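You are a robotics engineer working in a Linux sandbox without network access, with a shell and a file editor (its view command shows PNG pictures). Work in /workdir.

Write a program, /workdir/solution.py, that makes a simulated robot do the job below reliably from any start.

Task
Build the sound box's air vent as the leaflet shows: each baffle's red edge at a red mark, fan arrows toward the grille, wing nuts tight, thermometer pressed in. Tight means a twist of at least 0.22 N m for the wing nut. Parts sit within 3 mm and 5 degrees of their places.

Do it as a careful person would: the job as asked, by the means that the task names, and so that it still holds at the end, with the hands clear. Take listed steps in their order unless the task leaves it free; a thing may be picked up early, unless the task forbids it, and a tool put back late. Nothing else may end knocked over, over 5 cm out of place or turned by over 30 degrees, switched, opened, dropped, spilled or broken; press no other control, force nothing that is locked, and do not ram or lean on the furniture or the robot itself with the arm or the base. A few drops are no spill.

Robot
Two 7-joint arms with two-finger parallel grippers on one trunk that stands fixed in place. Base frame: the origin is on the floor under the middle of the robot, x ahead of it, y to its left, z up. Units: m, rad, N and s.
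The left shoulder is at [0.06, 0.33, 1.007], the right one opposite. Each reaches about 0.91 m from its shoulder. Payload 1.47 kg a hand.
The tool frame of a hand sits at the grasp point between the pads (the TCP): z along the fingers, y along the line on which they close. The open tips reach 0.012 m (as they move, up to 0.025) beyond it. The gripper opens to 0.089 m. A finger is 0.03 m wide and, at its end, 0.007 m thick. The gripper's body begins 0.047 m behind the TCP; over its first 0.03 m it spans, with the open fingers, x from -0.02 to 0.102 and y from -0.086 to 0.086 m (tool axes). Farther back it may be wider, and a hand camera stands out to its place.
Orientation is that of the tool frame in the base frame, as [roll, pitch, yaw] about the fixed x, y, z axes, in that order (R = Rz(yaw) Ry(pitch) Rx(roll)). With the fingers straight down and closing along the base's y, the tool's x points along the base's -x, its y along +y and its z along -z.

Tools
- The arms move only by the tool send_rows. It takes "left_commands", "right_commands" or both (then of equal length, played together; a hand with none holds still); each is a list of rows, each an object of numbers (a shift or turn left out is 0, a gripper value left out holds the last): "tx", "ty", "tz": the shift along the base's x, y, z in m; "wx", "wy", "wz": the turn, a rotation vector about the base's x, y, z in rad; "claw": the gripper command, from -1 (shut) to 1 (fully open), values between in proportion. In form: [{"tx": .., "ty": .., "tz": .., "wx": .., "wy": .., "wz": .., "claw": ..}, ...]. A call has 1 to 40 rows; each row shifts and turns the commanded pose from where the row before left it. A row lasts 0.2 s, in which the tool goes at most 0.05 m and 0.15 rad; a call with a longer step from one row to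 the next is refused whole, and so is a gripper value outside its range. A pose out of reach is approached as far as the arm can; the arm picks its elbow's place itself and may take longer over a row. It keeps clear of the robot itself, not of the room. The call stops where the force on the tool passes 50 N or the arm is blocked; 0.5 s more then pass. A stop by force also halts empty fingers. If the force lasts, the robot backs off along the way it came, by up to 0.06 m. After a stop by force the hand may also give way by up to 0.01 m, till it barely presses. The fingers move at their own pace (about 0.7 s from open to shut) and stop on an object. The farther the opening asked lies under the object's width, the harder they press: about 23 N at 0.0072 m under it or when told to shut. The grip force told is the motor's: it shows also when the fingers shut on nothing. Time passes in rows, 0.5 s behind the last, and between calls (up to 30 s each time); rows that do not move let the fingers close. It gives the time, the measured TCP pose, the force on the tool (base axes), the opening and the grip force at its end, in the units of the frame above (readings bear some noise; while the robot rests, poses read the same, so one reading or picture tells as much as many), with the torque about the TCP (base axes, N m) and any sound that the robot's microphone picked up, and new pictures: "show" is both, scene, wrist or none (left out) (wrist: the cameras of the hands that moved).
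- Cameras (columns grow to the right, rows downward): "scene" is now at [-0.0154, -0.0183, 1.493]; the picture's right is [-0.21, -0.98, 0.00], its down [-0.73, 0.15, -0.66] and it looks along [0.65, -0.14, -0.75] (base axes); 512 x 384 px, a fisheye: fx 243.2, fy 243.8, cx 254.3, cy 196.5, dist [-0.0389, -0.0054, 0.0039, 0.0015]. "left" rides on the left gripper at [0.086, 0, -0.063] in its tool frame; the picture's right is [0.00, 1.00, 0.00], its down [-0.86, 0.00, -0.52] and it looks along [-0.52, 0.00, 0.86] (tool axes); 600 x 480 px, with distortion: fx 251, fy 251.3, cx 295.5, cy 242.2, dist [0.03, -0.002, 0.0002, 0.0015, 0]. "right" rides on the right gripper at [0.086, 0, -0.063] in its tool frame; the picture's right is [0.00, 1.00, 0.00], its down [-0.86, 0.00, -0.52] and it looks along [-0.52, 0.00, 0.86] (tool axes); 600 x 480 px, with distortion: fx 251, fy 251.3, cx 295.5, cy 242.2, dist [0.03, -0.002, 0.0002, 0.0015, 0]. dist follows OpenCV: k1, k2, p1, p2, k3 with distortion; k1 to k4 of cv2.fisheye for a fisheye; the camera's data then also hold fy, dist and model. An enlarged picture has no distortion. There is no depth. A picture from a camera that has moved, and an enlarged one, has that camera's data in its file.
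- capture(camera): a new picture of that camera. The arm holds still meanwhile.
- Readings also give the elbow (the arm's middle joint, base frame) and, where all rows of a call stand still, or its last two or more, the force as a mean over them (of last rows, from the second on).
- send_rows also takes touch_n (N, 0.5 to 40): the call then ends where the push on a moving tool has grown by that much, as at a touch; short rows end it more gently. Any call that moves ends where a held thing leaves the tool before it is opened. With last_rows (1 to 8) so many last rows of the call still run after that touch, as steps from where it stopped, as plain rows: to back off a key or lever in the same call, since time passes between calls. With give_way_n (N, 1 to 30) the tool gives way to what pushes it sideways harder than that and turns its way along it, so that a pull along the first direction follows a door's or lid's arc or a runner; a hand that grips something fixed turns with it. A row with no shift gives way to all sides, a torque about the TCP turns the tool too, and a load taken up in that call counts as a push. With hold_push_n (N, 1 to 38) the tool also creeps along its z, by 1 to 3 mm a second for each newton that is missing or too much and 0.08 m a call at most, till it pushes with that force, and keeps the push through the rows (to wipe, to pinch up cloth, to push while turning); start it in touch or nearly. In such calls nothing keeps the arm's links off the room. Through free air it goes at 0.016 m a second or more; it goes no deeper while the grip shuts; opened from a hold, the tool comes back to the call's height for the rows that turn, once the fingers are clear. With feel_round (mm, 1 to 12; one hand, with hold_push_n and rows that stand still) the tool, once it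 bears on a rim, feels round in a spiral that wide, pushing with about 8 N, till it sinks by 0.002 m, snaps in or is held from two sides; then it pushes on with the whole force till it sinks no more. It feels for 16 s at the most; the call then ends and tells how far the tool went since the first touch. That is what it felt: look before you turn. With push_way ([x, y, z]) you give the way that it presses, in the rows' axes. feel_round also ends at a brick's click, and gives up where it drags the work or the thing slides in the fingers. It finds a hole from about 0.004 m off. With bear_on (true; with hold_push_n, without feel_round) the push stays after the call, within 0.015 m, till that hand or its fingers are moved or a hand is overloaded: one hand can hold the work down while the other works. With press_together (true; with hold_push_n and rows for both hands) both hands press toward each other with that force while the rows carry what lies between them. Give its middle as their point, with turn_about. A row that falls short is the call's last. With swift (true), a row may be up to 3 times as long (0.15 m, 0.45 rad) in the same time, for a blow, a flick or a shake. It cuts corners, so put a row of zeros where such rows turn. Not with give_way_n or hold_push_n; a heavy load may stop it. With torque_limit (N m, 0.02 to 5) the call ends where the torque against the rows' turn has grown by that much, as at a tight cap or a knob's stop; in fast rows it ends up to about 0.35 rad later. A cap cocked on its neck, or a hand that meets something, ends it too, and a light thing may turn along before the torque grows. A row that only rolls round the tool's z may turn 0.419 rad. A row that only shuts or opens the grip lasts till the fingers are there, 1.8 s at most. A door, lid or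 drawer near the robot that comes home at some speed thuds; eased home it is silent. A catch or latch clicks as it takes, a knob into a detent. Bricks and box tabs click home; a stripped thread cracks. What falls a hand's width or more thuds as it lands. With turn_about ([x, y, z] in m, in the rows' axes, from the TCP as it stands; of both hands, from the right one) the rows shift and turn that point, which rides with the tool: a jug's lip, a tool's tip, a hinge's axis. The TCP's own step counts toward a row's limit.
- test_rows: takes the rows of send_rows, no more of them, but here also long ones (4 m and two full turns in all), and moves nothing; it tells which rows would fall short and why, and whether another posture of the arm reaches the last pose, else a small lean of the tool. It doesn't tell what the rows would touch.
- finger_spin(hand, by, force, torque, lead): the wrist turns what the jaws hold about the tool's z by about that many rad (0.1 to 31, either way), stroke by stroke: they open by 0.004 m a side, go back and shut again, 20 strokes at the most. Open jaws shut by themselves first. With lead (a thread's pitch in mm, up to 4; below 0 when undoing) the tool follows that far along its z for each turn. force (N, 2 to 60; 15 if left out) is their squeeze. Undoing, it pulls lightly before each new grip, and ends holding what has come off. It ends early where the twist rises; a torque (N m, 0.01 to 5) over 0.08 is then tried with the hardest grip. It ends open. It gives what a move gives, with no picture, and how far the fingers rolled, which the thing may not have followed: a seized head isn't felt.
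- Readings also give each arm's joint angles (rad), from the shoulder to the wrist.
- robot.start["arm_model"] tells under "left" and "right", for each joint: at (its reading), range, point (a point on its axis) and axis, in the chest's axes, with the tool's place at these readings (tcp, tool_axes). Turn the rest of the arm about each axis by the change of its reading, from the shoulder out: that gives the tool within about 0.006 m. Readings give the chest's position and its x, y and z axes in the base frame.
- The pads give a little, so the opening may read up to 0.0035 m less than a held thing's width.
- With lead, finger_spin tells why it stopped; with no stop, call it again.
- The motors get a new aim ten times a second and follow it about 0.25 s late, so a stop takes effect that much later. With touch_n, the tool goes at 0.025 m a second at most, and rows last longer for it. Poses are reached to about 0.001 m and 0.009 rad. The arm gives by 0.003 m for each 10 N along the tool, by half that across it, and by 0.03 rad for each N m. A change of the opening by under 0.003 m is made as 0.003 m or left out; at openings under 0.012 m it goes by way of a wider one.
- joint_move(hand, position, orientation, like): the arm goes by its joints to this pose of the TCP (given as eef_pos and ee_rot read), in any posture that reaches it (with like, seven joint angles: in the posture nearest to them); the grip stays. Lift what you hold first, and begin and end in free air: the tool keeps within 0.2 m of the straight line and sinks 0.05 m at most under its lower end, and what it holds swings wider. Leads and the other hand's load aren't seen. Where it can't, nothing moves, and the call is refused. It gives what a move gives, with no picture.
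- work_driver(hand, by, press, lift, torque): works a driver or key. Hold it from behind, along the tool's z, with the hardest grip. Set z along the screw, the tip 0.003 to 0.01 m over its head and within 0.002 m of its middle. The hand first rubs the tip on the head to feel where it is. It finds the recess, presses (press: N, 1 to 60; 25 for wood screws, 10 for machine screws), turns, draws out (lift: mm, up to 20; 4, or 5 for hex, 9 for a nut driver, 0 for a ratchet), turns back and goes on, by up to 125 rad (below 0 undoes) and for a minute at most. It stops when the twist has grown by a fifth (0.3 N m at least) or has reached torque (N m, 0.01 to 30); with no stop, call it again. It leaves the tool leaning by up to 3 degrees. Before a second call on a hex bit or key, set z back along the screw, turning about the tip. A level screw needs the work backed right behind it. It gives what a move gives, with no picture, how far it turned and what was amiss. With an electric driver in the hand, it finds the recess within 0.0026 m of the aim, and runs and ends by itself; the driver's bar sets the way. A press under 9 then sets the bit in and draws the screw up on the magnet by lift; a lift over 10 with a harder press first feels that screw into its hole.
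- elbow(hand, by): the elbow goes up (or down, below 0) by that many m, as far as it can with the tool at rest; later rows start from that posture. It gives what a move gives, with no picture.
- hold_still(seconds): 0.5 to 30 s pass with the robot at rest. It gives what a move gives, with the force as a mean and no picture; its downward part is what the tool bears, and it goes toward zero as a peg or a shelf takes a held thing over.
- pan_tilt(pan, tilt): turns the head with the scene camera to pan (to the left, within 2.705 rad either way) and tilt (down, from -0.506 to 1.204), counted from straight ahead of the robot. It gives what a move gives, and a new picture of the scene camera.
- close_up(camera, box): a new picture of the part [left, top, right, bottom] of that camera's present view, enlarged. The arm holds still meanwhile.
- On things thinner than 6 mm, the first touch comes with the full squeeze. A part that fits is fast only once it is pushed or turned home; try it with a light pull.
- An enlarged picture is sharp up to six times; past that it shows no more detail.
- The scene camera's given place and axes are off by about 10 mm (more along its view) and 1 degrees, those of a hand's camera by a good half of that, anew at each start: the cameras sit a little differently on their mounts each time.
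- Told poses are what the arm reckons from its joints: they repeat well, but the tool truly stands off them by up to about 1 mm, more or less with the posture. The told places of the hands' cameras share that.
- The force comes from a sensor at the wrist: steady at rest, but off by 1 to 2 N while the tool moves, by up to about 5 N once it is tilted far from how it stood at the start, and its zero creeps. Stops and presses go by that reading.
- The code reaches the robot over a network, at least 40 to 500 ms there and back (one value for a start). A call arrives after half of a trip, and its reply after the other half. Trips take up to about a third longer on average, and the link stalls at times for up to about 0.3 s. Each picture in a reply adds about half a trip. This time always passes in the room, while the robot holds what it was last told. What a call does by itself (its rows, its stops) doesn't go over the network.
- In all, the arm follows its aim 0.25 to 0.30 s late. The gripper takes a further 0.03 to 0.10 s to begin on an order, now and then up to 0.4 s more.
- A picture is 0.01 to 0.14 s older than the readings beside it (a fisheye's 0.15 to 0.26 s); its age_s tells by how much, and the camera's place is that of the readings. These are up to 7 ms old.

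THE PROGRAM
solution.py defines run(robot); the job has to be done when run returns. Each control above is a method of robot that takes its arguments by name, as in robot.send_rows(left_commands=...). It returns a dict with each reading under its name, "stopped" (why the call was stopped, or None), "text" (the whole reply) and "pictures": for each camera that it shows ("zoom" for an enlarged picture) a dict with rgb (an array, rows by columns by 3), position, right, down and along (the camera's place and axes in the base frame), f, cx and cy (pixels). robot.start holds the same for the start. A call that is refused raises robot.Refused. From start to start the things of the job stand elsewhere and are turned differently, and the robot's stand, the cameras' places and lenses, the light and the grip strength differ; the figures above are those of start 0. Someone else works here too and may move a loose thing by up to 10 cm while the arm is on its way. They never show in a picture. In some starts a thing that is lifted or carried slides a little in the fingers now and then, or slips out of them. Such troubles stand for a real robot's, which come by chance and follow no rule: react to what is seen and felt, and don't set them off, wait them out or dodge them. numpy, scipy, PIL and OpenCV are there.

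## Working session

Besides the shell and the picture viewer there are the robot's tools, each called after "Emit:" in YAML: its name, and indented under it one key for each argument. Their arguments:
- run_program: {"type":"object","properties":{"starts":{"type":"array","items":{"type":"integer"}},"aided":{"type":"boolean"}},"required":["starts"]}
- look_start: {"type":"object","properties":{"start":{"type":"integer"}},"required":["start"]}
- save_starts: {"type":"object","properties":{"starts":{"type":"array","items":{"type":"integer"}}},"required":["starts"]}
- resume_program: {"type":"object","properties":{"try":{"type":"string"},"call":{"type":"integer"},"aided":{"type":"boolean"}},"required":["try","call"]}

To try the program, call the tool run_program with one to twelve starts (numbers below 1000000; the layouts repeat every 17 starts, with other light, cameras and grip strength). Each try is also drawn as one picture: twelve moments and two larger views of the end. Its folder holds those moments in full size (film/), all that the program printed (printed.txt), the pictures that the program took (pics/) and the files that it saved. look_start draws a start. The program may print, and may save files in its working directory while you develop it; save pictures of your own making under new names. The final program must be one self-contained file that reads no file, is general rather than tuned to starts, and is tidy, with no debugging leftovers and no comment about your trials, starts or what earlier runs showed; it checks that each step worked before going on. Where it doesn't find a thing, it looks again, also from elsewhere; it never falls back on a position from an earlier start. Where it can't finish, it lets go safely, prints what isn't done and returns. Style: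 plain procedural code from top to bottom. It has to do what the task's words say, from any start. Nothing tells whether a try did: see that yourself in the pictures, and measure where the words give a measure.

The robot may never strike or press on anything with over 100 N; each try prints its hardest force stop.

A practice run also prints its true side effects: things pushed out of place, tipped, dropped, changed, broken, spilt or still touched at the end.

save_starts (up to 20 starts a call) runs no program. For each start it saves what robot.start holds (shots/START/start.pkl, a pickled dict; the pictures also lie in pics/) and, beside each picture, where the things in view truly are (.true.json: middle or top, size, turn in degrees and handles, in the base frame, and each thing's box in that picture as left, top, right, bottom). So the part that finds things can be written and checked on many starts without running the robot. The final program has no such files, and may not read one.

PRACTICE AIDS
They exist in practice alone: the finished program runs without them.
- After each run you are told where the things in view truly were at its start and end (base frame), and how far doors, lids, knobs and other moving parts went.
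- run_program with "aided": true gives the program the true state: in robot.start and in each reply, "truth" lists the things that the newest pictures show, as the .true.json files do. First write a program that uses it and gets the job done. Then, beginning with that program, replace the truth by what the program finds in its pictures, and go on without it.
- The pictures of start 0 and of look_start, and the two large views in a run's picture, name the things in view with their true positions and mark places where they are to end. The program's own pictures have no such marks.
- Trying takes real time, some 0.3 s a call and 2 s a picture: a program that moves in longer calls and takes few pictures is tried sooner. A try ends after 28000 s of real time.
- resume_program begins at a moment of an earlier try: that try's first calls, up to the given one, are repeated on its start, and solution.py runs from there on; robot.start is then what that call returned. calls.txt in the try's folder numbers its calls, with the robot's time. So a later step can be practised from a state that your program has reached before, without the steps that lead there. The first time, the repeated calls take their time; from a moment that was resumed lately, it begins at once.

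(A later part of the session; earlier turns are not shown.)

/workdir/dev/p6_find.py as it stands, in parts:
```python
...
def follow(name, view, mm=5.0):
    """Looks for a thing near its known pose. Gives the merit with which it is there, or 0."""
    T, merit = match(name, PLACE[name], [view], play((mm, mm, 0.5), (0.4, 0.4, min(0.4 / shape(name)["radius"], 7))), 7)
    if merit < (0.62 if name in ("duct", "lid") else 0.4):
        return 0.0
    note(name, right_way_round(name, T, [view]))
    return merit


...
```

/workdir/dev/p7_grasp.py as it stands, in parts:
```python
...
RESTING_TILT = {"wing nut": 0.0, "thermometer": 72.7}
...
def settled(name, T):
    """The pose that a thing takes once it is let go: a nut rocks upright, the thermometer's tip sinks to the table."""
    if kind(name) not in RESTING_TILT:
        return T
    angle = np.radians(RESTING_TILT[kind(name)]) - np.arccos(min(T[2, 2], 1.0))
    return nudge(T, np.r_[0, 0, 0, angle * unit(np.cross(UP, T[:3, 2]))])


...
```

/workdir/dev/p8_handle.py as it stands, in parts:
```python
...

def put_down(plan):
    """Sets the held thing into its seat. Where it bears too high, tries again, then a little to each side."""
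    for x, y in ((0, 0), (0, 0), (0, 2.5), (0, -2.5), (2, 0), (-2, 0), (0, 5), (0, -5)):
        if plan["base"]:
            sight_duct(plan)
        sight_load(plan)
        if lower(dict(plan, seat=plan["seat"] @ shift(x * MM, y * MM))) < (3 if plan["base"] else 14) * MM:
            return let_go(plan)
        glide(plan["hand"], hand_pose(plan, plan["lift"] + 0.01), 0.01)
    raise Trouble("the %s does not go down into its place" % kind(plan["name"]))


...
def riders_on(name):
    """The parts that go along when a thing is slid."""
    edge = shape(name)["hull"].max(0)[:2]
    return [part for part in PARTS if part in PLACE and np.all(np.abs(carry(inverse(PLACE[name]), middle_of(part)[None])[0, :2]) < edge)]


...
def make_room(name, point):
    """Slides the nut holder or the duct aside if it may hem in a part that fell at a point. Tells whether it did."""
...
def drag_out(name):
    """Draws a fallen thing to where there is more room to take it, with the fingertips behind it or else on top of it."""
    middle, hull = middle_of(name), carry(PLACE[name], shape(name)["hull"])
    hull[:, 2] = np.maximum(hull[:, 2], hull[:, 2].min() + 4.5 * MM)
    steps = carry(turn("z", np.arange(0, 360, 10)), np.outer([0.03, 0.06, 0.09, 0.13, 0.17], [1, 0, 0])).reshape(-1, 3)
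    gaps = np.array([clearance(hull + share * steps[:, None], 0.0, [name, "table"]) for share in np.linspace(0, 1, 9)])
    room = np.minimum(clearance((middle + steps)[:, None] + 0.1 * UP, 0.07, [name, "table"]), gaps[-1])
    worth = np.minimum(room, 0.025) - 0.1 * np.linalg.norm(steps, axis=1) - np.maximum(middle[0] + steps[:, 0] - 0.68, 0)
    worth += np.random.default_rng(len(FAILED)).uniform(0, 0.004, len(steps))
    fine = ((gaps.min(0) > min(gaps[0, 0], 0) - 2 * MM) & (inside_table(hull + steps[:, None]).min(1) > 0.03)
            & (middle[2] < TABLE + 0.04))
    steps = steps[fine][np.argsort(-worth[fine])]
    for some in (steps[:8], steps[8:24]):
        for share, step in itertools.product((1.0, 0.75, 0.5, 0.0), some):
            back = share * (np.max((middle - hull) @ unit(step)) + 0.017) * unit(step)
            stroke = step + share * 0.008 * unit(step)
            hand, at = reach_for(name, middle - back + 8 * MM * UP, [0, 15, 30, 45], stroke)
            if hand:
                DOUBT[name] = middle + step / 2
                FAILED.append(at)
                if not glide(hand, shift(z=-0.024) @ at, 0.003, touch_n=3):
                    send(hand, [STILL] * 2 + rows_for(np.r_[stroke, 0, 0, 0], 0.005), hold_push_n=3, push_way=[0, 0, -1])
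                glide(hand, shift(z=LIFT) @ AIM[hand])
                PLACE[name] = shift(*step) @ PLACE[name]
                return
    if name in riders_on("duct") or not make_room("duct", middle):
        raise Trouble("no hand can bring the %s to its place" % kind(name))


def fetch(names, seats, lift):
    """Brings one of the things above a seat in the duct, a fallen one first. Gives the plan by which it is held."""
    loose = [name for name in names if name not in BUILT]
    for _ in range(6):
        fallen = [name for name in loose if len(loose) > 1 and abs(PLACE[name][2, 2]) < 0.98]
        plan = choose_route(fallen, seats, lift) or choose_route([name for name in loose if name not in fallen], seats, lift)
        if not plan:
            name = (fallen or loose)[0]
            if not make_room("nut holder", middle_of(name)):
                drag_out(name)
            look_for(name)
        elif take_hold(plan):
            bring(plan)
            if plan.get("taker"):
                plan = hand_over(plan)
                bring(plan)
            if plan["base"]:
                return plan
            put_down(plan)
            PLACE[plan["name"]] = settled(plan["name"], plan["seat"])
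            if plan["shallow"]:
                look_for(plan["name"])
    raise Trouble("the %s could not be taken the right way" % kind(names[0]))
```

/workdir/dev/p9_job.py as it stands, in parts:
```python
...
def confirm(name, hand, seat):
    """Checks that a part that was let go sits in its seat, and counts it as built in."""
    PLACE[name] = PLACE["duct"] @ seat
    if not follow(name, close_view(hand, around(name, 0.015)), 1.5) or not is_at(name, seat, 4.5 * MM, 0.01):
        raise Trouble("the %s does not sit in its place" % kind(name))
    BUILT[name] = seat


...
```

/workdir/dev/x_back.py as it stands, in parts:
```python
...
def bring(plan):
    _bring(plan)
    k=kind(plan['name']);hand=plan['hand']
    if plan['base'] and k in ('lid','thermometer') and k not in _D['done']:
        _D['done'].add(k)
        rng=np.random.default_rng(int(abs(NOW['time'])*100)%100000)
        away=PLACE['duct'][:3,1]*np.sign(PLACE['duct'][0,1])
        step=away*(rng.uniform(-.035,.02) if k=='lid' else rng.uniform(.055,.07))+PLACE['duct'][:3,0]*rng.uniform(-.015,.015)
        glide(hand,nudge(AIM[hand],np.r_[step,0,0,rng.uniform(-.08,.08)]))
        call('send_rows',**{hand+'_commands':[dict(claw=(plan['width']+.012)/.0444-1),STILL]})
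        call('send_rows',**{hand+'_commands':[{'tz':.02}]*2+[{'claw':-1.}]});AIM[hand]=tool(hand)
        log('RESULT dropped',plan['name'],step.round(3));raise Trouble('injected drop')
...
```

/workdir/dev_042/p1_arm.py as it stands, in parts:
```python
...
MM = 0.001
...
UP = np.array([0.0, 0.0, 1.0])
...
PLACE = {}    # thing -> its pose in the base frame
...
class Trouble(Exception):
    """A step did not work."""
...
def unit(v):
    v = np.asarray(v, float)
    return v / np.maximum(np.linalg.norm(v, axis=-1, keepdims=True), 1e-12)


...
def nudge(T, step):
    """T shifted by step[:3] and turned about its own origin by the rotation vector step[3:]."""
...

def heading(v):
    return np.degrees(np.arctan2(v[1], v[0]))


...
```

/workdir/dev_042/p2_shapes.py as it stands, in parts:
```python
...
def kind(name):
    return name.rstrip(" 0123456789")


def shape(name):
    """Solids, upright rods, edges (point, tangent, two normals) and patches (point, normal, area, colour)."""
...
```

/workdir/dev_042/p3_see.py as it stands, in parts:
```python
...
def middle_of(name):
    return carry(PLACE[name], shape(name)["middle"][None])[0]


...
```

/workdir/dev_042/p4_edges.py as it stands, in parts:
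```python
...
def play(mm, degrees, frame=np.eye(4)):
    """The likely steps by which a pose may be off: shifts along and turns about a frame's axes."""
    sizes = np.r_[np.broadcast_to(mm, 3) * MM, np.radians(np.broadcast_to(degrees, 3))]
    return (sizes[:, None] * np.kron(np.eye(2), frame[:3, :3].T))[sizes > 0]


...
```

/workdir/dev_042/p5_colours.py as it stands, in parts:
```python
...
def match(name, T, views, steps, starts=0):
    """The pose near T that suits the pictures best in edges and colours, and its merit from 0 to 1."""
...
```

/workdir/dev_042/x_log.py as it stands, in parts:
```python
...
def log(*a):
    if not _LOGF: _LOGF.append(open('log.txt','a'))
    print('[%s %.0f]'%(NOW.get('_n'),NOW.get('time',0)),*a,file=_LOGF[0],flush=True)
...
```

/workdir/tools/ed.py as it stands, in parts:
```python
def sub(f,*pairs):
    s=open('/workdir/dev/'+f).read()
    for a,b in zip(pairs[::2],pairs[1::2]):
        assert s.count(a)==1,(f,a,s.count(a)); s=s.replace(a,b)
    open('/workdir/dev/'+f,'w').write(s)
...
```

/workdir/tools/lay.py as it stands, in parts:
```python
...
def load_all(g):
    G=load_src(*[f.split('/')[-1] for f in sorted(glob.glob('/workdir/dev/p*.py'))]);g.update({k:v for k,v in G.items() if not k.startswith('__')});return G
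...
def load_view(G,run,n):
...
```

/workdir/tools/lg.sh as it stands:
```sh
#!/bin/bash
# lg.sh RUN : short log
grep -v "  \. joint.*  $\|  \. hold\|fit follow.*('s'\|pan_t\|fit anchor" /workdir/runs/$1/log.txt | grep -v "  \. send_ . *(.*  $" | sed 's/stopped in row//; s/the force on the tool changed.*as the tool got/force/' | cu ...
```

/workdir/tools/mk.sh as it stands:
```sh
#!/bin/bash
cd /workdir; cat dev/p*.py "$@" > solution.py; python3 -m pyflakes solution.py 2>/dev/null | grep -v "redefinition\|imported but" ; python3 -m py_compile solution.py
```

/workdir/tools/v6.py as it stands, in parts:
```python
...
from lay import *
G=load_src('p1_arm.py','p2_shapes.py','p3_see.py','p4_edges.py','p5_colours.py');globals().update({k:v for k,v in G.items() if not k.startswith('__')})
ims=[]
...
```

```bash
cd /workdir; tools/lg.sh 044_start4 190 | awk '/^\[253 /{p=1} p' | head -42; tools/lg.sh 044_start4 190 | awk '/^\[335 /{p=1} p' | grep "PLAN\|LOWER\|sight_load\|TROUBLE" | head -14; cat tools/show.py
```

```text
[253 589] PLAN  thermometer left to duct cost 1.8 grasp (-13.6 -2.4 8.0 | 180.0 -60.0 10.0) 1.6s
[262 604] fit follow thermometer [('l', 262)] share 0.45 d (4.9 5.9 -0.1 | 0.0 -0.0 -0.6) ERR(1.8 1.9 -10.2 yaw 86 tilt 73/92)
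[263 607]   . send_ l {'touch_n': 6} (463.8 -11.0 810.4 | -170.4 12.3 -55.9) F [-0.1, 0.1, 0.1] M [-0.02, -0.03, 0.0] w 54.0 g 0.1  
[264 611]   . send_ l {'touch_n': 4} (464.8 1.2 766.6 | -170.4 12.3 -55.9) F [0.2, 0.6, 0.0] M [-0.08, 0.01, 0.02] w 54.0 g 0.0  
[266 615]   . send_ l {'touch_n': 12} (464.8 0.6 797.7 | -170.4 12.2 -55.9) F [0.1, 0.7, -0.4] M [-0.09, 0.0, -0.01] w 41.6 g 27.9  
[272 624] fit follow duct [('l', 272)] share 0.94 d (0.7 1.0 -0.2 | 0.2 -0.0 -0.6) ERR(-0.3 1.2 0.1 yaw 0 tilt 0/0)
[275 624] fit sight_load thermometer [('l', 273), ('r', 274), ('s', 275)] share 0.48 d (0.9 -0.1 -3.2 | -0.3 -0.6 -0.0) ERR(10.5 -3.2 -6.7 yaw 64 tilt 1/20)
[275 624] fit sight_load thermometer [('l', 273), ('r', 274), ('s', 275)] share 0.50 d (4.5 -1.7 -4.8 | 0.8 1.3 -0.0) ERR(14.2 -4.5 -17.5 yaw 64 tilt 1/20)
[276 635]   . send_ l {'touch_n': 5} (589.8 95.0 938.1 | -179.0 -59.4 -23.8) F [-0.1, 1.0, 0.9] M [-0.02, 0.15, -0.06] w 41.6 g 28.5  
[277 638]   . send_ l {'touch_n': 5} (590.5 94.7 917.6 | -179.4 -59.5 -23.5) F [0.0, 0.7, 1.0] M [0.01, 0.16, -0.02] w 41.6 g 28.4 STOP  10 (left hand): force 
[277 638] LOWER thermometer 42.5
[279 639] fit follow duct [('l', 279)] share 0.91 d (-0.1 0.2 -0.2 | 0.0 0.1 0.0) ERR(-0.3 1.3 -0.0 yaw 0 tilt 0/0)
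[282 639] fit sight_load thermometer [('l', 280), ('r', 281), ('s', 282)] share 0.51 d (0.5 -0.2 -1.2 | -0.3 -0.6 -0.0) ERR(12.1 -4.0 -9.1 yaw 64 tilt 0/24)
[282 639] fit sight_load thermometer [('l', 280), ('r', 281), ('s', 282)] share 0.51 d (-0.0 0.0 6.0 | -0.0 -0.0 -0.0) ERR(12.1 -4.0 -9.1 yaw 64 tilt 0/24)
[283 649]   . send_ l {'touch_n': 5} (589.1 95.4 939.1 | -178.9 -58.5 -23.4) F [-0.4, 0.9, 0.6] M [-0.03, 0.1, -0.03] w 41.6 g 28.0  
[284 652]   . send_ l {'touch_n': 5} (589.8 95.4 915.2 | -179.2 -58.4 -23.1) F [-0.2, 0.6, 0.3] M [-0.01, 0.08, -0.01] w 41.6 g 27.8 STOP  11 (left hand): force 
[284 652] LOWER thermometer 38.8
[286 654] fit follow duct [('l', 286)] share 0.80 d (0.0 -0.4 0.3 | -0.1 -0.1 -0.1) ERR(-0.3 1.0 0.2 yaw 0 tilt 0/0)
[289 654] fit sight_load thermometer [('l', 287), ('r', 288), ('s', 289)] share 0.43 d (0.2 -0.1 -0.4 | -0.7 -1.6 -0.0) ERR(14.9 -5.3 -9.9 yaw 64 tilt 1/28)
[289 654] fit sight_load thermometer [('l', 287), ('r', 288), ('s', 289)] share 0.45 d (0.1 -0.0 6.0 | 0.4 -0.1 0.2) ERR(15.0 -5.1 -9.9 yaw 64 tilt 1/28)
[290 665]   . send_ l {'touch_n': 5} (590.7 97.8 941.3 | -179.7 -56.8 -23.3) F [-0.3, 0.7, 0.6] M [-0.02, 0.09, 0.0] w 41.6 g 28.2  
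[291 668]   . send_ l {'touch_n': 5} (591.0 97.5 912.7 | -179.7 -56.7 -23.4) F [-0.3, 0.6, 0.7] M [0.0, 0.11, 0.01] w 41.6 g 27.7 STOP  12 (left hand): force 
[291 668] LOWER thermometer 35.3
[293 670] fit follow duct [('l', 293)] share 0.99 d (-0.1 0.2 -0.1 | 0.0 0.0 0.0) ERR(-0.4 1.2 0.2 yaw 0 tilt 0/0)
[296 670] fit sight_load thermometer [('l', 294), ('r', 295), ('s', 296)] share 0.39 d (0.3 -0.3 -0.4 | -0.1 -0.3 -0.0) ERR(15.7 -6.1 -11.8 yaw 65 tilt 0/32)
[296 670] fit sight_load thermometer [('l', 294), ('r', 295), ('s', 296)] share 0.51 d (-0.9 0.5 8.6 | 4.5 11.7 -0.6) ERR(8.1 -3.0 -8.5 yaw 64 tilt 12/32)
[297 680]   . send_ l {'touch_n': 5} (586.9 93.6 936.1 | -177.6 -69.1 -24.4) F [-0.2, 0.5, 1.1] M [0.04, 0.18, 0.01] w 41.6 g 27.6  
[298 683]   . send_ l {'touch_n': 5} (586.4 93.5 915.1 | -177.6 -69.0 -24.4) F [-0.3, 0.4, 0.8] M [0.03, 0.12, 0.03] w 41.6 g 27.4 STOP  10 (left hand): force 
[298 683] LOWER thermometer 43.2
[300 685] fit follow duct [('l', 300)] share 0.85 d (0.0 0.2 -0.1 | 0.1 -0.0 0.1) ERR(-0.4 1.3 0.1 yaw 0 tilt 0/0)
[303 685] fit sight_load thermometer [('l', 301), ('r', 302), ('s', 303)] share 0.47 d (0.2 -0.1 -1.2 | -0.2 -0.6 -0.0) ERR(10.8 -4.3 -7.9 yaw 63 tilt 1/22)
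[303 685] fit sight_load thermometer [('l', 301), ('r', 302), ('s', 303)] share 0.45 d (0.0 -0.0 6.2 | 0.0 0.0 0.0) ERR(10.8 -4.3 -7.7 yaw 63 tilt 1/22)
[304 695]   . send_ l {'touch_n': 5} (589.6 95.3 937.0 | -178.0 -68.6 -24.0) F [-0.3, 0.6, 0.9] M [0.02, 0.14, 0.0] w 41.6 g 28.2  
[305 698]   . send_ l {'touch_n': 5} (590.2 94.5 913.7 | -178.0 -68.5 -24.0) F [-0.5, 0.1, 0.6] M [0.05, 0.09, 0.09] w 41.6 g 27.6 STOP  10 (left hand): force 
[305 698] LOWER thermometer 40.4
[307 700] fit follow duct [('l', 307)] share 0.92 d (0.2 0.2 -0.1 | 0.0 -0.0 0.0) ERR(-0.3 1.6 0.0 yaw 0 tilt 0/0)
[310 700] fit sight_load thermometer [('l', 308), ('r', 309), ('s', 310)] share 0.39 d (0.3 -0.1 -0.8 | -0.2 -0.5 -0.0) ERR(13.0 -4.8 -9.6 yaw 63 tilt 1/25)
[310 700] fit sight_load thermometer [('l', 308), ('r', 309), ('s', 310)] share 0.51 d (-1.8 0.5 10.3 | 4.7 10.2 0.8) ERR(5.3 -1.5 -4.7 yaw 64 tilt 11/25)
[311 711]   . send_ l {'touch_n': 5} (587.0 97.5 930.8 | -177.4 -79.3 -25.0) F [0.2, 0.9, 0.9] M [0.05, 0.17, -0.06] w 41.6 g 27.4  
[312 714]   . send_ l {'touch_n': 5} (586.8 97.2 914.3 | -177.4 -79.5 -25.0) F [0.0, 0.5, 0.8] M [0.05, 0.16, 0.01] w 41.6 g 27.5 STOP  8 (left hand): force 
[312 714] LOWER thermometer 47.4
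[314 715] fit follow duct [('l', 314)] share 0.81 d (0.0 0.2 -0.0 | -0.1 -0.0 -0.0) ERR(-0.3 1.8 0.0 yaw 0 tilt 0/0)
[335 769] LOWER thermometer -0.2
[400 972] PLAN  thermometer right to duct cost 2.1 grasp (-2.1 12.1 10.3 | 180.0 50.0 100.0) 0.9s
[423 1038] fit sight_load thermometer [('r', 421), ('l', 422), ('s', 423)] share 0.38 d (-0.9 0.5 -1.2 | 0.3 1.5 0.0) ERR(0.0 0.5 -0.2 yaw -27 tilt 2/2)
[423 1038] fit sight_load thermometer [('r', 421), ('l', 422), ('s', 423)] share 0.44 d (0.3 -0.3 17.7 | 0.2 0.0 0.5) ERR(0.3 0.3 11.6 yaw -27 tilt 2/2)
[425 1053] LOWER thermometer 8.7
[430 1056] fit sight_load thermometer [('r', 428), ('l', 429)] share 0.55 d (0.6 -0.3 -4.9 | 0.2 0.9 -0.0) ERR(0.3 0.0 6.6 yaw -27 tilt 1/1)
[430 1056] fit sight_load thermometer [('r', 428), ('l', 429)] share 0.54 d (0.1 -0.1 6.0 | 0.1 0.2 -0.4) ERR(0.3 0.0 6.7 yaw -27 tilt 1/1)
[432 1069] LOWER thermometer 3.6
[437 1071] fit sight_load thermometer [('r', 435), ('l', 436)] share 0.54 d (-0.5 0.3 -0.4 | -0.3 -0.4 0.0) ERR(0.2 0.7 6.5 yaw -27 tilt 1/1)
[437 1071] fit sight_load thermometer [('r', 435), ('l', 436)] share 0.38 d (0.4 -0.3 -0.0 | 0.3 0.5 -0.0) ERR(0.3 0.6 0.5 yaw -27 tilt 0/1)
[439 1084] LOWER thermometer 8.2
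[444 1087] fit sight_load thermometer [('r', 442), ('l', 443)] share 0.52 d (-0.3 0.2 0.1 | -0.2 -0.2 -0.0) ERR(0.1 -0.0 6.7 yaw -27 tilt 1/1)
[444 1087] fit sight_load thermometer [('r', 442), ('l', 443)] share 0.51 d (0.0 -0.0 6.0 | 0.1 0.0 -0.4) ERR(0.1 -0.0 6.7 yaw -27 tilt 1/1)
[446 1099] LOWER thermometer 3.6
"""show.py cols size run:n[:thing,thing] ... -> pics/m.png (things as known before that picture)"""
import sys;sys.path.insert(0,'tools')
from lay import *
G=load_all(globals());ims=[];run=None
for a in sys.argv[3:]:
    p=a.split(':')
    if 'start' in p[0]: run=p.pop(0)
    v=load_view(G,run,int(p[0]));th=[(n,T) for n,T in PLACE.items() if len(p)>1 and (p[1]=='all' or any(n.startswith(k) for k in p[1].split(',')))]
    ims.append(label(overlay(G,v,th,int(sys.argv[2])),f'{run} {p[0]} {v["camera"]}'))
grid(ims,int(sys.argv[1]))
```

```bash
cd /workdir && for r in runs/0[12349]*_start*/log.txt; do l=$(grep "sight_load thermometer.*('s'" $r | head -2 | sed 's/.*share//; s/ yaw[^t]*tilt/ t/; s/ | [^)]*)/)/' | tr '\n' ' '); [ -n "$l" ] && echo $(echo $r | cut -d/ -f2 | sed 's/start//') $l $(grep "LOWER thermo" $r | awk '{print $5}' | head -4| tr '\n' ' '); done | cut -c1-190 | tail -40; OMP_NUM_THREADS=1 python tools/show.py 4 380 044_start4:262:thermo 273:thermo 274:thermo 275:thermo 421:thermo 422:thermo 423:thermo
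```

```text
012_1 0.83 d (0.2 -0.2 -0.3) ERR(0.1 0.2 -0.9 t 1/0) -2.4
016_11 0.68 d (-0.2 0.0 -0.1) ERR(-0.1 -0.7 -0.4 t 7/8) 0.70 d (0.1 0.3 4.6) ERR(-0.4 -1.2 -1.7 t 9/8) -0.2 -2.5
016_12 0.60 d (0.2 -0.6 -3.6) ERR(-3.9 3.3 -1.4 t 1/7) 0.83 d (0.0 -0.5 6.3) ERR(0.1 0.1 -0.8 t 7/7) 1.1 -3.0
016_16 0.73 d (-0.5 -0.4 -1.4) ERR(-1.8 -0.5 -0.4 t 2/2) 0.73 d (-0.1 -0.0 5.9) ERR(-2.0 -0.5 -0.4 t 2/2) -4.0
016_3 0.85 d (0.4 -0.3 -1.9) ERR(-0.2 0.8 -1.4 t 2/0) -3.0
016_8 0.64 d (0.7 -0.4 -2.7) ERR(0.2 1.2 -3.5 t 4/8) 0.74 d (-1.0 0.7 8.0) ERR(1.3 0.5 -1.2 t 8/8) -0.8 -3.5
018_43 0.39 d (0.4 -0.2 -2.6) ERR(-3.5 1.1 -2.1 t 2/8) 0.41 d (-0.2 0.1 6.7) ERR(-5.0 1.8 -1.4 t 1/8) 0.2 49.3 -3.3
018_48 0.45 d (-0.2 0.5 -0.1) ERR(-1.0 2.1 -1.8 t 8/8) 0.47 d (-0.1 0.1 6.1) ERR(-1.1 2.2 -1.8 t 8/8) -0.8 -2.4
018_49 0.37 d (0.5 -1.1 0.2) ERR(-0.8 1.0 -0.2 t 1/1) 0.38 d (-0.5 -0.2 6.0) ERR(-1.1 1.0 -0.1 t 1/1) -1.1
029_51 0.48 d (-0.6 -0.1 -1.5) ERR(-0.8 0.0 -1.9 t 1/2) 0.58 d (0.6 0.3 7.9) ERR(-0.2 0.2 0.0 t 1/2) -2.6
029_55 0.19 d (-0.4 0.7 -0.4) ERR(-0.5 0.7 0.2 t 1/2) 0.21 d (0.2 0.1 6.0) ERR(-0.4 0.8 0.2 t 1/2) -1.3 -3.0
029_57 0.46 d (-0.0 -0.2 -0.1) ERR(-0.5 -0.7 0.4 t 0/0) 0.46 d (0.0 -0.0 6.0) ERR(-0.5 -0.7 0.4 t 0/0) -4.0
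029_59 0.43 d (0.2 -0.2 -0.0) ERR(-1.0 -2.1 -0.8 t 0/4) 0.49 d (-0.0 -0.0 6.1) ERR(-0.7 -1.7 -0.7 t 1/4) -2.4 -3.1
029_63 0.50 d (-0.2 0.3 -1.5) ERR(-0.3 0.0 -1.3 t 1/0) 0.55 d (0.5 -0.4 7.8) ERR(-0.1 -0.1 0.5 t 0/0) -0.3 -2.8
029_65 0.38 d (-0.6 2.4 0.3) ERR(0.2 2.3 0.8 t 1/1) 0.39 d (-0.2 0.2 6.1) ERR(-0.2 2.5 0.9 t 1/1) -1.3 -2.9
029_67 0.52 d (0.6 -0.2 -0.4) ERR(1.4 0.4 0.4 t 2/1) 0.52 d (0.5 0.1 5.9) ERR(1.7 0.6 0.3 t 1/1) -1.7
044_2 0.84 d (0.2 -0.4 -0.8) ERR(-0.4 0.1 -1.4 t 0/1) -0.8 -2.0
044_4 0.48 d (0.9 -0.1 -3.2) ERR(10.5 -3.2 -6.7 t 1/20) 0.50 d (4.5 -1.7 -4.8) ERR(14.2 -4.5 -17.5 t 1/20) -0.7 -2.8 42.5 38.8
044_7 0.62 d (0.2 0.3 -3.2) ERR(-1.0 0.5 -2.6 t 4/1) 0.68 d (0.1 -0.1 5.6) ERR(0.9 -1.0 -3.1 t 0/1) -2.1 -3.4
```

View /workdir/pics/m.png

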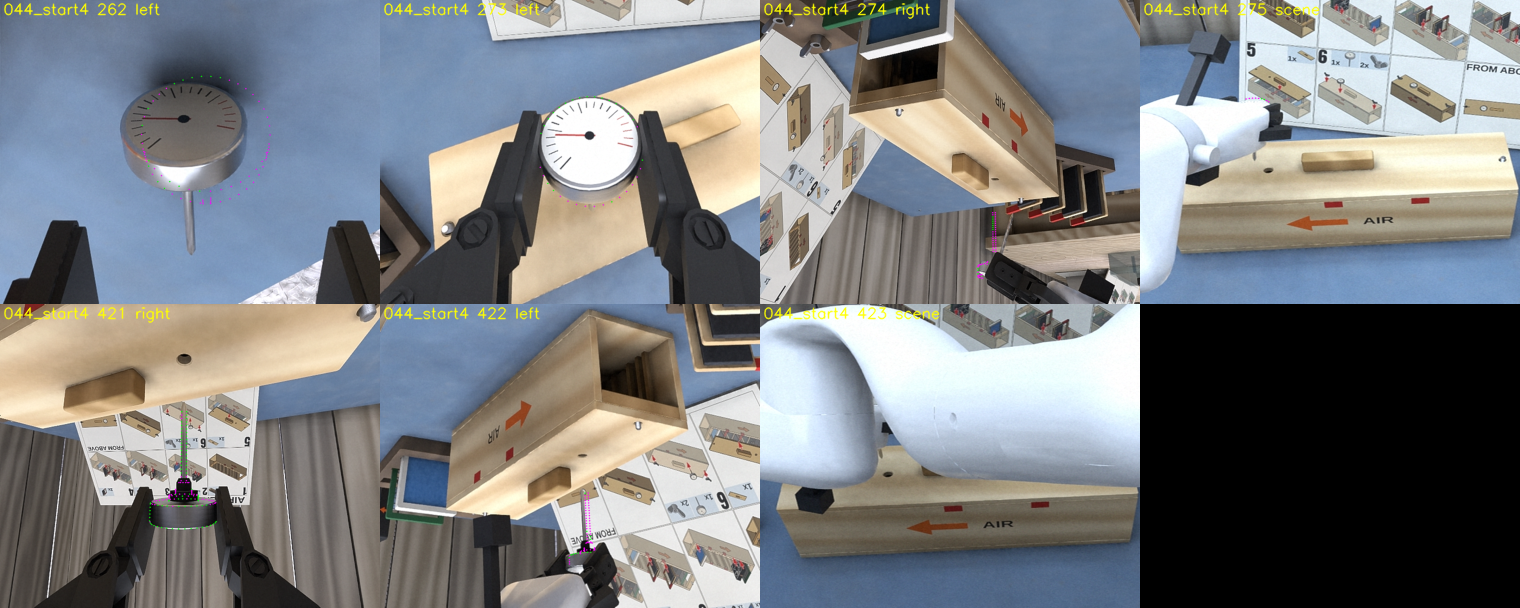

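```bash
cd /workdir && python - <<'EOF'
import sys; sys.path.insert(0,'tools')
from ed import *
sub('p8_handle.py', '''    if name in riders_on("duct") or not make_room("duct", middle):
        raise Trouble("no hand can bring the %s to its place" % kind(name))''', '''    raise Trouble("no hand can bring the %s to its place" % kind(name))''',
'''            if not make_room("nut holder", middle_of(name)):
''', '''            beyond = middle_of(name)[0] > middle_of("duct")[0] and name not in riders_on("duct")
            if not (make_room("nut holder", middle_of(name)) or (beyond and make_room("duct", middle_of(name)))):
''',
'def put_down(plan):', 'def put_down(plan, within=14 * MM):',
'< (3 if plan["base"] else 14) * MM:', '< within:')
sub('p9_job.py', '''    put_down(plan)
    confirm(''', '''    put_down(plan, 3 * MM)
    confirm(''')
sub('p1_arm.py', '''def heading(v):''', '''def tilted(T, degrees):
    """T tipped about its origin till its z stands at an angle to the vertical."""
    angle = np.radians(degrees) - np.arccos(min(T[2, 2], 1.0))
    return nudge(T, np.r_[0, 0, 0, angle * unit(np.cross(UP, T[:3, 2]))])


def heading(v):''')
sub('p7_grasp.py', '''    if kind(name) not in RESTING_TILT:
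        return T
    angle = np.radians(RESTING_TILT[kind(name)]) - np.arccos(min(T[2, 2], 1.0))
    return nudge(T, np.r_[0, 0, 0, angle * unit(np.cross(UP, T[:3, 2]))])
''', '''    return tilted(T, RESTING_TILT[kind(name)]) if kind(name) in RESTING_TILT else T
''')
sub('p6_find.py', '''    T, merit = match(name, PLACE[name], [view], play((mm, mm, 0.5), (0.4, 0.4, min(0.4 / shape(name)["radius"], 7))), 7)
''', '''    steps = play((mm, mm, 0.5), (0.4, 0.4, min(0.4 / shape(name)["radius"], 7)))
    T, merit = match(name, PLACE[name], [view], steps, 7)
    if name == "thermometer" and 0.2 < T[2, 2] < 0.4:    # it may have stayed up on its rim
        on_rim, more = match(name, tilted(PLACE[name], 91.5), [view], steps, 7)
        if more > 1.15 * merit:
            T, merit = on_rim, more
''')
EOF
cat > /tmp/t2.py <<'EOF'
import sys,time,glob,re;sys.path.insert(0,'tools')
from lay import *
G=load_all(globals())
for f in sorted(glob.glob('runs/0[1-4]*_start*/log.txt')):
    run=f.split('/')[1]
    for m in re.finditer(r"fit follow thermometer \[\('[lr]', (\d+)\)\].*tilt 7[0-9]/(\d+)",open(f).read()):
        try: v=load_view(G,run,int(m[1]))
        except Exception as e: continue
        name='thermometer';steps = play((5, 5, 0.5), (0.4, 0.4, min(0.4 / shape(name)["radius"], 7)))
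        try: print(run,m[1],'true',m[2],'%.2f %.2f'%(match(name,PLACE[name],[v],steps,7)[1],match(name,tilted(PLACE[name],91.5),[v],steps,7)[1]),end=' | ')
        except Exception as e: pass
EOF
OMP_NUM_THREADS=1 python /tmp/t2.py 2>&1 | tail -5
```

```text
012_start1 398 true 73 0.84 0.43 | 012_start1 398 true 73 0.84 0.43 | 014_start4 539 true 73 0.62 0.24 | 014_start4 539 true 73 0.62 0.24 | 014_start4 571 true 73 0.69 0.25 | 014_start4 571 true 73 0.69 0.25 | 014_start4 603 true 73 0.65 0.27 | 014_start4 603 true 73 0.65 0.27 | 014_start4 635 true 73 0.60 0.24 | 014_start4 635 true 73 0.60 0.24 | 016_start11 481 true 73 0.70 0.26 | 016_start11 481 true 73 0.70 0.26 | 016_start12 484 true 73 0.57 0.22 | 016_start12 484 true 73 0.57 0.22 | 016_start16 506 true 73 0.95 0.61 | 016_start16 506 true 73 0.95 0.61 | 016_start2 462 true 73 0.72 0.34 | 016_start2 462 true 73 0.72 0.34 | 016_start3 468 true 73 0.72 0.28 | 016_start3 468 true 73 0.72 0.28 | 016_start8 419 true 73 0.59 0.22 | 016_start8 419 true 73 0.59 0.22 | 018_start39 548 true 73 0.71 0.22 | 018_start39 594 true 73 0.63 0.27 | 018_start39 641 true 73 0.58 0.27 | 018_start39 687 true 73 0.67 0.25 | 018_start39 733 true 73 0.53 0.21 | 018_start39 779 true 73 0.58 0.27 | 018_start43 597 true 73 0.78 0.32 | 018_start47 537 true 73 0.75 0.30 | 018_start49 733 true 73 0.59 0.25 | 029_start51 562 true 73 0.96 0.57 | 029_start53 516 true 73 0.69 0.26 | 029_start55 545 true 73 0.65 0.24 | 029_start55 571 true 73 0.51 0.26 | 029_start55 674 true 73 0.46 0.30 | 029_start57 520 true 73 0.71 0.26 | 029_start59 468 true 73 0.51 0.24 | 029_start59 494 true 73 0.93 0.57 | 029_start63 494 true 73 0.56 0.27 | 029_start63 519 true 73 0.94 0.56 | 029_start65 524 true 73 0.59 0.34 | 029_start67 485 true 73 0.98 0.65 | 040_start4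 751 true 73 0.75 0.29 | 040_start4 776 true 73 0.54 0.26 | 040_start9 2121 true 73 0.72 0.28 | 040_start9 2147 true 73 0.95 0.40 | 044_start12 152 true 73 0.60 0.24 | 044_start12 177 true 73 0.94 0.68 | 044_start2 159 true 73 0.72 0.37 | 044_start2 261 true 73 0.77 0.33 | 044_start4 161 true 73 0.71 0.26 | 044_start4 187 true 73 0.54 0.25 | 044_start4 262 true 92 0.45 0.76 | 044_start4 409 true 73 0.49 0.27 | 044_start7 271 true 73 0.59 0.26 | 044_start7 291 true 73 0.60 0.34 | 
```

```bash
cd /workdir && sed -i "s/k in ('lid','thermometer')/k in ('thermometer',)/" dev/x_back.py && tools/mk.sh dev/x_log.py dev/x_back.py
```

```text
(no output)
```

Emit:
run_program:
  starts: [4,12,1,9]
  aided: true

```text
start 4: the program ran to its end; ended at 642 s after 277 calls; force stops 0; side effects: none; picture: runs/045_start4/film.png
truly, at the start (base frame, m): plywood duct middle [0.599, 0.008, 0.79], turned -93.0 degrees; green grille middle [0.53, -0.33, 0.781], turned -90.0 degrees; fan middle [0.506, -0.53, 0.776], turned -11.0 degrees; baffle board middle [0.579, 0.445, 0.781], turned -61.0 degrees; baffle board middle [0.603, 0.401, 0.781], turned -61.0 degrees; baffle board middle [0.628, 0.357, 0.781], turned -61.0 degrees; baffle board middle [0.652, 0.313, 0.781], turned -61.0 degrees; dust filter middle [0.53, -0.27, 0.781], turned -90.0 degrees; duct lid middle [0.452, 0.003, 0.746], turned -91.0 degrees; wing nut middle [0.641, -0.266, 0.799], turned 1.0 degrees; wing nut middle [0.641, -0.321, 0.799], turned 1.0 degrees; dial thermometer middle [0.784, -0.374, 0.742], turned 119.0 degrees; baffle holder middle [0.616, 0.379, 0.741], turned -61.0 degrees; fan holder middle [0.53, -0.335, 0.741], turned -90.0 degrees
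truly, at the end (base frame, m): plywood duct middle [0.598, 0.009, 0.79], turned -92.0 degrees; green grille middle [0.53, -0.33, 0.781], turned -90.0 degrees; fan middle [0.506, -0.53, 0.776], turned -11.0 degrees; baffle board middle [0.579, 0.445, 0.781], turned -61.0 degrees; baffle board middle [0.603, 0.401, 0.781], turned -61.0 degrees; baffle board middle [0.628, 0.357, 0.781], turned -61.0 degrees; baffle board middle [0.652, 0.313, 0.781], turned -61.0 degrees; dust filter middle [0.53, -0.27, 0.781], turned -90.0 degrees; duct lid middle [0.599, 0.008, 0.851], turned -92.0 degrees; wing nut middle [0.641, -0.266, 0.799], turned 1.0 degrees; wing nut middle [0.641, -0.321, 0.799], turned 1.0 degrees; dial thermometer middle [0.601, 0.088, 0.823], turned -108.0 degrees
Trouble: injected drop
The air vent is built.

start 12: the program ran to its end; ended at 721 s after 283 calls; force stops 0; side effects: none; picture: runs/045_start12/film.png
truly, at the start (base frame, m): plywood duct middle [0.63, -0.056, 0.79], turned -92.0 degrees; green grille middle [0.546, -0.385, 0.781], turned -88.0 degrees; fan middle [0.43, -0.358, 0.776], turned -161.0 degrees; baffle board middle [0.571, 0.369, 0.781], turned -92.0 degrees; baffle board middle [0.569, 0.319, 0.781], turned -92.0 degrees; baffle board middle [0.567, 0.269, 0.781], turned -92.0 degrees; baffle board middle [0.565, 0.219, 0.781], turned -92.0 degrees; dust filter middle [0.544, -0.325, 0.781], turned -88.0 degrees; duct lid middle [0.484, -0.027, 0.746], turned -88.0 degrees; wing nut middle [0.667, -0.312, 0.799], turned 21.0 degrees; wing nut middle [0.687, -0.363, 0.799], turned 21.0 degrees; dial thermometer middle [0.73, -0.474, 0.742], turned 108.0 degrees; baffle holder middle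 [0.568, 0.294, 0.741], turned -92.0 degrees; fan holder middle [0.546, -0.39, 0.741], turned -88.0 degrees; wing nut holder middle [0.688, -0.367, 0.762], turned -69.0 degrees
truly, at the end (base frame, m): plywood duct middle [0.631, -0.056, 0.79], turned -92.0 degrees; green grille middle [0.546, -0.385, 0.781], turned -88.0 degrees; fan middle [0.43, -0.358, 0.776], turned -161.0 degrees; baffle board middle [0.571, 0.369, 0.781], turned -92.0 degrees; baffle board middle [0.569, 0.319, 0.781], turned -92.0 degrees; baffle board middle [0.567, 0.269, 0.781], turned -92.0 degrees; baffle board middle [0.565, 0.219, 0.781], turned -92.0 degrees; dust filter middle [0.544, -0.325, 0.781], turned -88.0 degrees; duct lid middle [0.631, -0.057, 0.851], turned -92.0 degrees; wing nut middle [0.667, -0.312, 0.799], turned 21.0 degrees; wing nut middle [0.687, -0.363, 0.799], turned 21.0 degrees; dial thermometer middle [0.635, 0.023, 0.823], turned -23.0 degrees
Trouble: the right arm was stopped: stopped (right hand): the held thing left the tool; the commanded pose is now the measured one
Trouble: injected drop
The air vent is built.

start 1: the program ran to its end; ended at 435 s after 194 calls; force stops 0; side effects: none; picture: runs/045_start1/film.png
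truly, at the start (base frame, m): plywood duct middle [0.581, -0.095, 0.79], turned -87.0 degrees; green grille middle [0.408, -0.412, 0.781], turned -89.0 degrees; fan middle [0.357, -0.592, 0.776], turned 136.0 degrees; baffle board middle [0.447, 0.319, 0.781], turned -78.0 degrees; baffle board middle [0.458, 0.271, 0.781], turned -78.0 degrees; baffle board middle [0.468, 0.222, 0.781], turned -78.0 degrees; baffle board middle [0.479, 0.173, 0.781], turned -78.0 degrees; dust filter middle [0.407, -0.352, 0.781], turned -89.0 degrees; duct lid middle [0.352, -0.094, 0.746], turned -91.0 degrees; wing nut middle [0.624, -0.345, 0.799], turned 8.0 degrees; wing nut middle [0.631, -0.399, 0.799], turned 8.0 degrees; dial thermometer middle [0.525, -0.541, 0.742], turned 26.0 degrees; baffle holder middle [0.463, 0.246, 0.741], turned -78.0 degrees; fan holder middle [0.408, -0.417, 0.741], turned -89.0 degrees; wing nut holder middle [0.632, -0.404, 0.762], turned -82.0 degrees
truly, at the end (base frame, m): plywood duct middle [0.581, -0.095, 0.79], turned -87.0 degrees; green grille middle [0.408, -0.412, 0.781], turned -89.0 degrees; fan middle [0.357, -0.592, 0.776], turned 136.0 degrees; baffle board middle [0.447, 0.319, 0.781], turned -78.0 degrees; baffle board middle [0.458, 0.271, 0.781], turned -78.0 degrees; baffle board middle [0.468, 0.222, 0.781], turned -78.0 degrees; baffle board middle [0.479, 0.173, 0.781], turned -78.0 degrees; dust filter middle [0.407, -0.352, 0.781], turned -89.0 degrees; duct lid middle [0.582, -0.095, 0.851], turned -87.0 degrees; wing nut middle [0.624, -0.345, 0.799], turned 8.0 degrees; wing nut middle [0.631, -0.399, 0.799], turned 8.0 degrees; dial thermometer middle [0.578, -0.015, 0.823], turned 134.0 degrees; fan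 holder middle [0.408, -0.417, 0.741], turned -89.0 degrees
Trouble: injected drop
The air vent is built.

start 9: the program ran to its end; ended at 880 s after 354 calls; force stops 0; side effects: none; picture: runs/045_start9/film.png
truly, at the start (base frame, m): plywood duct middle [0.717, 0.014, 0.79], turned -87.0 degrees; green grille middle [0.631, -0.322, 0.781], turned -89.0 degrees; fan middle [0.53, -0.383, 0.776], turned 156.0 degrees; baffle board middle [0.731, 0.422, 0.781], turned -98.0 degrees; baffle board middle [0.724, 0.372, 0.781], turned -98.0 degrees; baffle board middle [0.716, 0.323, 0.781], turned -98.0 degrees; baffle board middle [0.709, 0.274, 0.781], turned -98.0 degrees; dust filter middle [0.631, -0.262, 0.781], turned -89.0 degrees; duct lid middle [0.549, 0.011, 0.746], turned -88.0 degrees; wing nut middle [0.751, -0.248, 0.799], turned -2.0 degrees; wing nut middle [0.748, -0.303, 0.799], turned -2.0 degrees; dial thermometer middle [0.714, -0.499, 0.742], turned 81.0 degrees; fan holder middle [0.631, -0.327, 0.741], turned -89.0 degrees; wing nut holder middle [0.748, -0.308, 0.762], turned -92.0 degrees
truly, at the end (base frame, m): plywood duct middle [0.707, 0.011, 0.79], turned -89.0 degrees; green grille middle [0.631, -0.322, 0.781], turned -89.0 degrees; fan middle [0.53, -0.383, 0.776], turned 156.0 degrees; baffle board middle [0.731, 0.422, 0.781], turned -98.0 degrees; baffle board middle [0.724, 0.372, 0.781], turned -98.0 degrees; baffle board middle [0.716, 0.323, 0.781], turned -98.0 degrees; baffle board middle [0.709, 0.274, 0.781], turned -98.0 degrees; dust filter middle [0.631, -0.262, 0.781], turned -89.0 degrees; duct lid middle [0.708, 0.011, 0.851], turned -89.0 degrees; wing nut middle [0.751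, -0.248, 0.799], turned -2.0 degrees; wing nut middle [0.748, -0.303, 0.799], turned -2.0 degrees; dial thermometer middle [0.707, 0.091, 0.823], turned -145.0 degrees
Trouble: injected drop
The air vent is built.
```

```bash
cd /workdir; for r in runs/045_*; do echo == $r; grep -A3000 "dropped thermo" $r/log.txt | grep "PLAN\|TROUBLE\|DRAG\|SLIDE\|RESULT\|best_find lid\|LOWER"  | cut -c1-130 | head -20; done
```

```text
== runs/045_start1
[119 248] RESULT dropped thermometer [0.063 0.004 0.   ]
[119 248] TROUBLE injected drop
[146 308] PLAN  thermometer left to duct cost 1.6 grasp (0.0 13.9 8.0 | -180.0 -60.0 -90.0) 1.5s
[173 392] LOWER thermometer -3.2
[189 426] RESULT step () OK
[189 426] RESULT step () OK
== runs/045_start12
[183 497] RESULT dropped thermometer [0.062 0.005 0.   ]
[183 497] TROUBLE injected drop
[211 564] PLAN  thermometer left to None cost 5.7 grasp (-13.3 7.7 -46.9 | -0.0 -50.0 150.0) 5.0s
[239 629] LOWER thermometer 0.3
[241 632] PLAN  thermometer left to duct cost 1.4 grasp (-10.6 6.1 10.3 | 180.0 -50.0 -30.0) 1.0s
[264 684] LOWER thermometer -3.3
[278 712] RESULT step () OK
[278 712] RESULT step () OK
== runs/045_start4
[148 337] RESULT dropped thermometer [ 0.062 -0.016  0.   ]
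[148 337] TROUBLE injected drop
[186 434] SLIDE duct True (-117.4 29.0 -0.3 | -0.2 0.1 -0.5)
[199 452] PLAN  thermometer right to None cost 5.1 grasp (8.7 15.0 -44.0 | -0.0 60.0 -120.0) 17.1s
[217 511] LOWER thermometer -1.4
[219 514] PLAN  thermometer left to duct cost 1.5 grasp (5.1 8.9 12.3 | -180.0 -40.0 -120.0) 2.8s
[244 573] LOWER thermometer -3.8
[259 606] RESULT step () OK
[271 632] SLIDE duct True (118.5 -28.3 -0.7 | 0.2 0.2 1.2)
[271 632] RESULT step () OK
== runs/045_start9
[163 354] RESULT dropped thermometer [0.062 0.004 0.   ]
[163 354] TROUBLE injected drop
[241 600] SLIDE duct True (-158.8 -1.2 0.2 | 0.0 0.0 -0.1)
[279 694] PLAN  thermometer left to None cost 3.6 grasp (18.0 31.2 0.0 | -90.0 0.0 150.0) 5.3s
[297 764] LOWER thermometer 0.0
[299 766] PLAN  thermometer left to duct cost 1.7 grasp (7.9 9.4 10.3 | 180.0 50.0 50.0) 0.5s
[322 816] LOWER thermometer -3.2
[336 844] RESULT step () OK
[348 870] SLIDE duct True (160.8 -0.3 -0.3 | 0.1 0.3 0.4)
[348 870] RESULT step () OK
```

```bash
cd /workdir; tools/mk.sh && cp solution.py sol_046.py && rm -rf dev_046 && cp -r dev dev_046 && diff sol_042.py sol_046.py; (export OMP_NUM_THREADS=1; (timeout 400 python tools/fake.py 0 1 2 3 4 5 6 7 8 > /tmp/f1.txt 2>&1 &) ; timeout 400 python tools/fake.py 9 10 11 12 13 14 15 16 > /tmp/f2.txt 2>&1; sleep 5; cat /tmp/f1.txt /tmp/f2.txt | awk '{print $1, $(NF-1), $NF}' | tr '\n' ';'; grep -ci "trouble\|error" /tmp/f1.txt /tmp/f2.txt); grep -n "open(\|pickle\|truth\|import " solution.py
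```

```text
104a105,110
> def tilted(T, degrees):
>     """T tipped about its origin till its z stands at an angle to the vertical."""
>     angle = np.radians(degrees) - np.arccos(min(T[2, 2], 1.0))
>     return nudge(T, np.r_[0, 0, 0, angle * unit(np.cross(UP, T[:3, 2]))])
> 
> 
1219c1225,1230
<     T, merit = match(name, PLACE[name], [view], play((mm, mm, 0.5), (0.4, 0.4, min(0.4 / shape(name)["radius"], 7))), 7)
---
>     steps = play((mm, mm, 0.5), (0.4, 0.4, min(0.4 / shape(name)["radius"], 7)))
>     T, merit = match(name, PLACE[name], [view], steps, 7)
>     if name == "thermometer" and 0.2 < T[2, 2] < 0.4:    # it may have stayed up on its rim
>         on_rim, more = match(name, tilted(PLACE[name], 91.5), [view], steps, 7)
>         if more > 1.15 * merit:
>             T, merit = on_rim, more
1268a1280,1283
>     if name == "lid" and most < 0.7:    # colours do not tell a lid that fell on the duct from the duct
>         T, merit = match(name, PLACE["duct"] @ shift(z=0.105), views, play((20, 25, 10), (12, 3, 6), PLACE["duct"]), 40)
>         if merit * credit(name, T, views) > 0.7:
>             return T, merit
1293c1308
<             if len(tried) == 4 and most < 0.5 and name in DOUBT and make_room(DOUBT[name]):
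---
>             if len(tried) == 4 and most < 0.5 and name in DOUBT and make_room("nut holder", DOUBT[name]):
1379a1395,1396
>     if name == "duct" and "lid" in BUILT:
>         return [(BUILT["lid"] @ grasps, *sizes) for grasps, *sizes in grasps_of("lid")]
1502,1505c1519
<     if kind(name) not in RESTING_TILT:
<         return T
<     angle = np.radians(RESTING_TILT[kind(name)]) - np.arccos(min(T[2, 2], 1.0))
<     return nudge(T, np.r_[0, 0, 0, angle * unit(np.cross(UP, T[:3, 2]))])
---
>     return tilted(T, RESTING_TILT[kind(name)]) if kind(name) in RESTING_TILT else T
1689c1703
< def put_down(plan):
---
> def put_down(plan, within=14 * MM):
1695c1709
<         if lower(dict(plan, seat=plan["seat"] @ shift(x * MM, y * MM))) < (3 if plan["base"] else 14) * MM:
---
>         if lower(dict(plan, seat=plan["seat"] @ shift(x * MM, y * MM))) < within:
1757,1759c1771,1772
< def make_room(point):
<     """Slides the nut holder aside if it may hem in a part that fell at a point. Tells whether it did."""
<     name = "nut holder"
---
> def make_room(name, point):
>     """Slides the nut holder or the duct aside if it may hem in a part that fell at a point. Tells whether it did."""
1830c1843,1844
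<             if not make_room(middle_of(name)):
---
>             beyond = middle_of(name)[0] > middle_of("duct")[0] and name not in riders_on("duct")
>             if not (make_room("nut holder", middle_of(name)) or (beyond and make_room("duct", middle_of(name)))):
1886c1900
<     put_down(plan)
---
>     put_down(plan, 3 * MM)
2040c2054
<             ("the nut holder may be out of its place", tidy_up, ())])
---
>             ("what was slid aside may not be back in its place", tidy_up, ())])
0 10:r33/40(1.5) 19s;1 10:r23/50(1.5) 17s;2 10:r19/70(2.4) 16s;3 10:r22/60(2.5) 18s;4 l33/40(1.4) 31s;5 10:r33/40(1.8) 19s;6 10:r43/30(2.1) 22s;7 10:r9/10(0.3) 19s;8 l33/40(1.4) 26s;9 r33/40(1.4) 85s;10 10:r25/50(1.7) 22s;11 r43/30(1.5) 32s;12 l33/40(1.4) 28s;13 10:r19/70(2.6) 17s;14 r23/50(1.5) 22s;15 10:r34/40(1.7) 19s;16 10:r33/40(1.5) 19s;/tmp/f1.txt:0
/tmp/f2.txt:0
2:import itertools
4:import cv2
5:import numpy as np
6:from scipy.optimize import least_squares
7:from scipy.spatial.transform import Rotation
```

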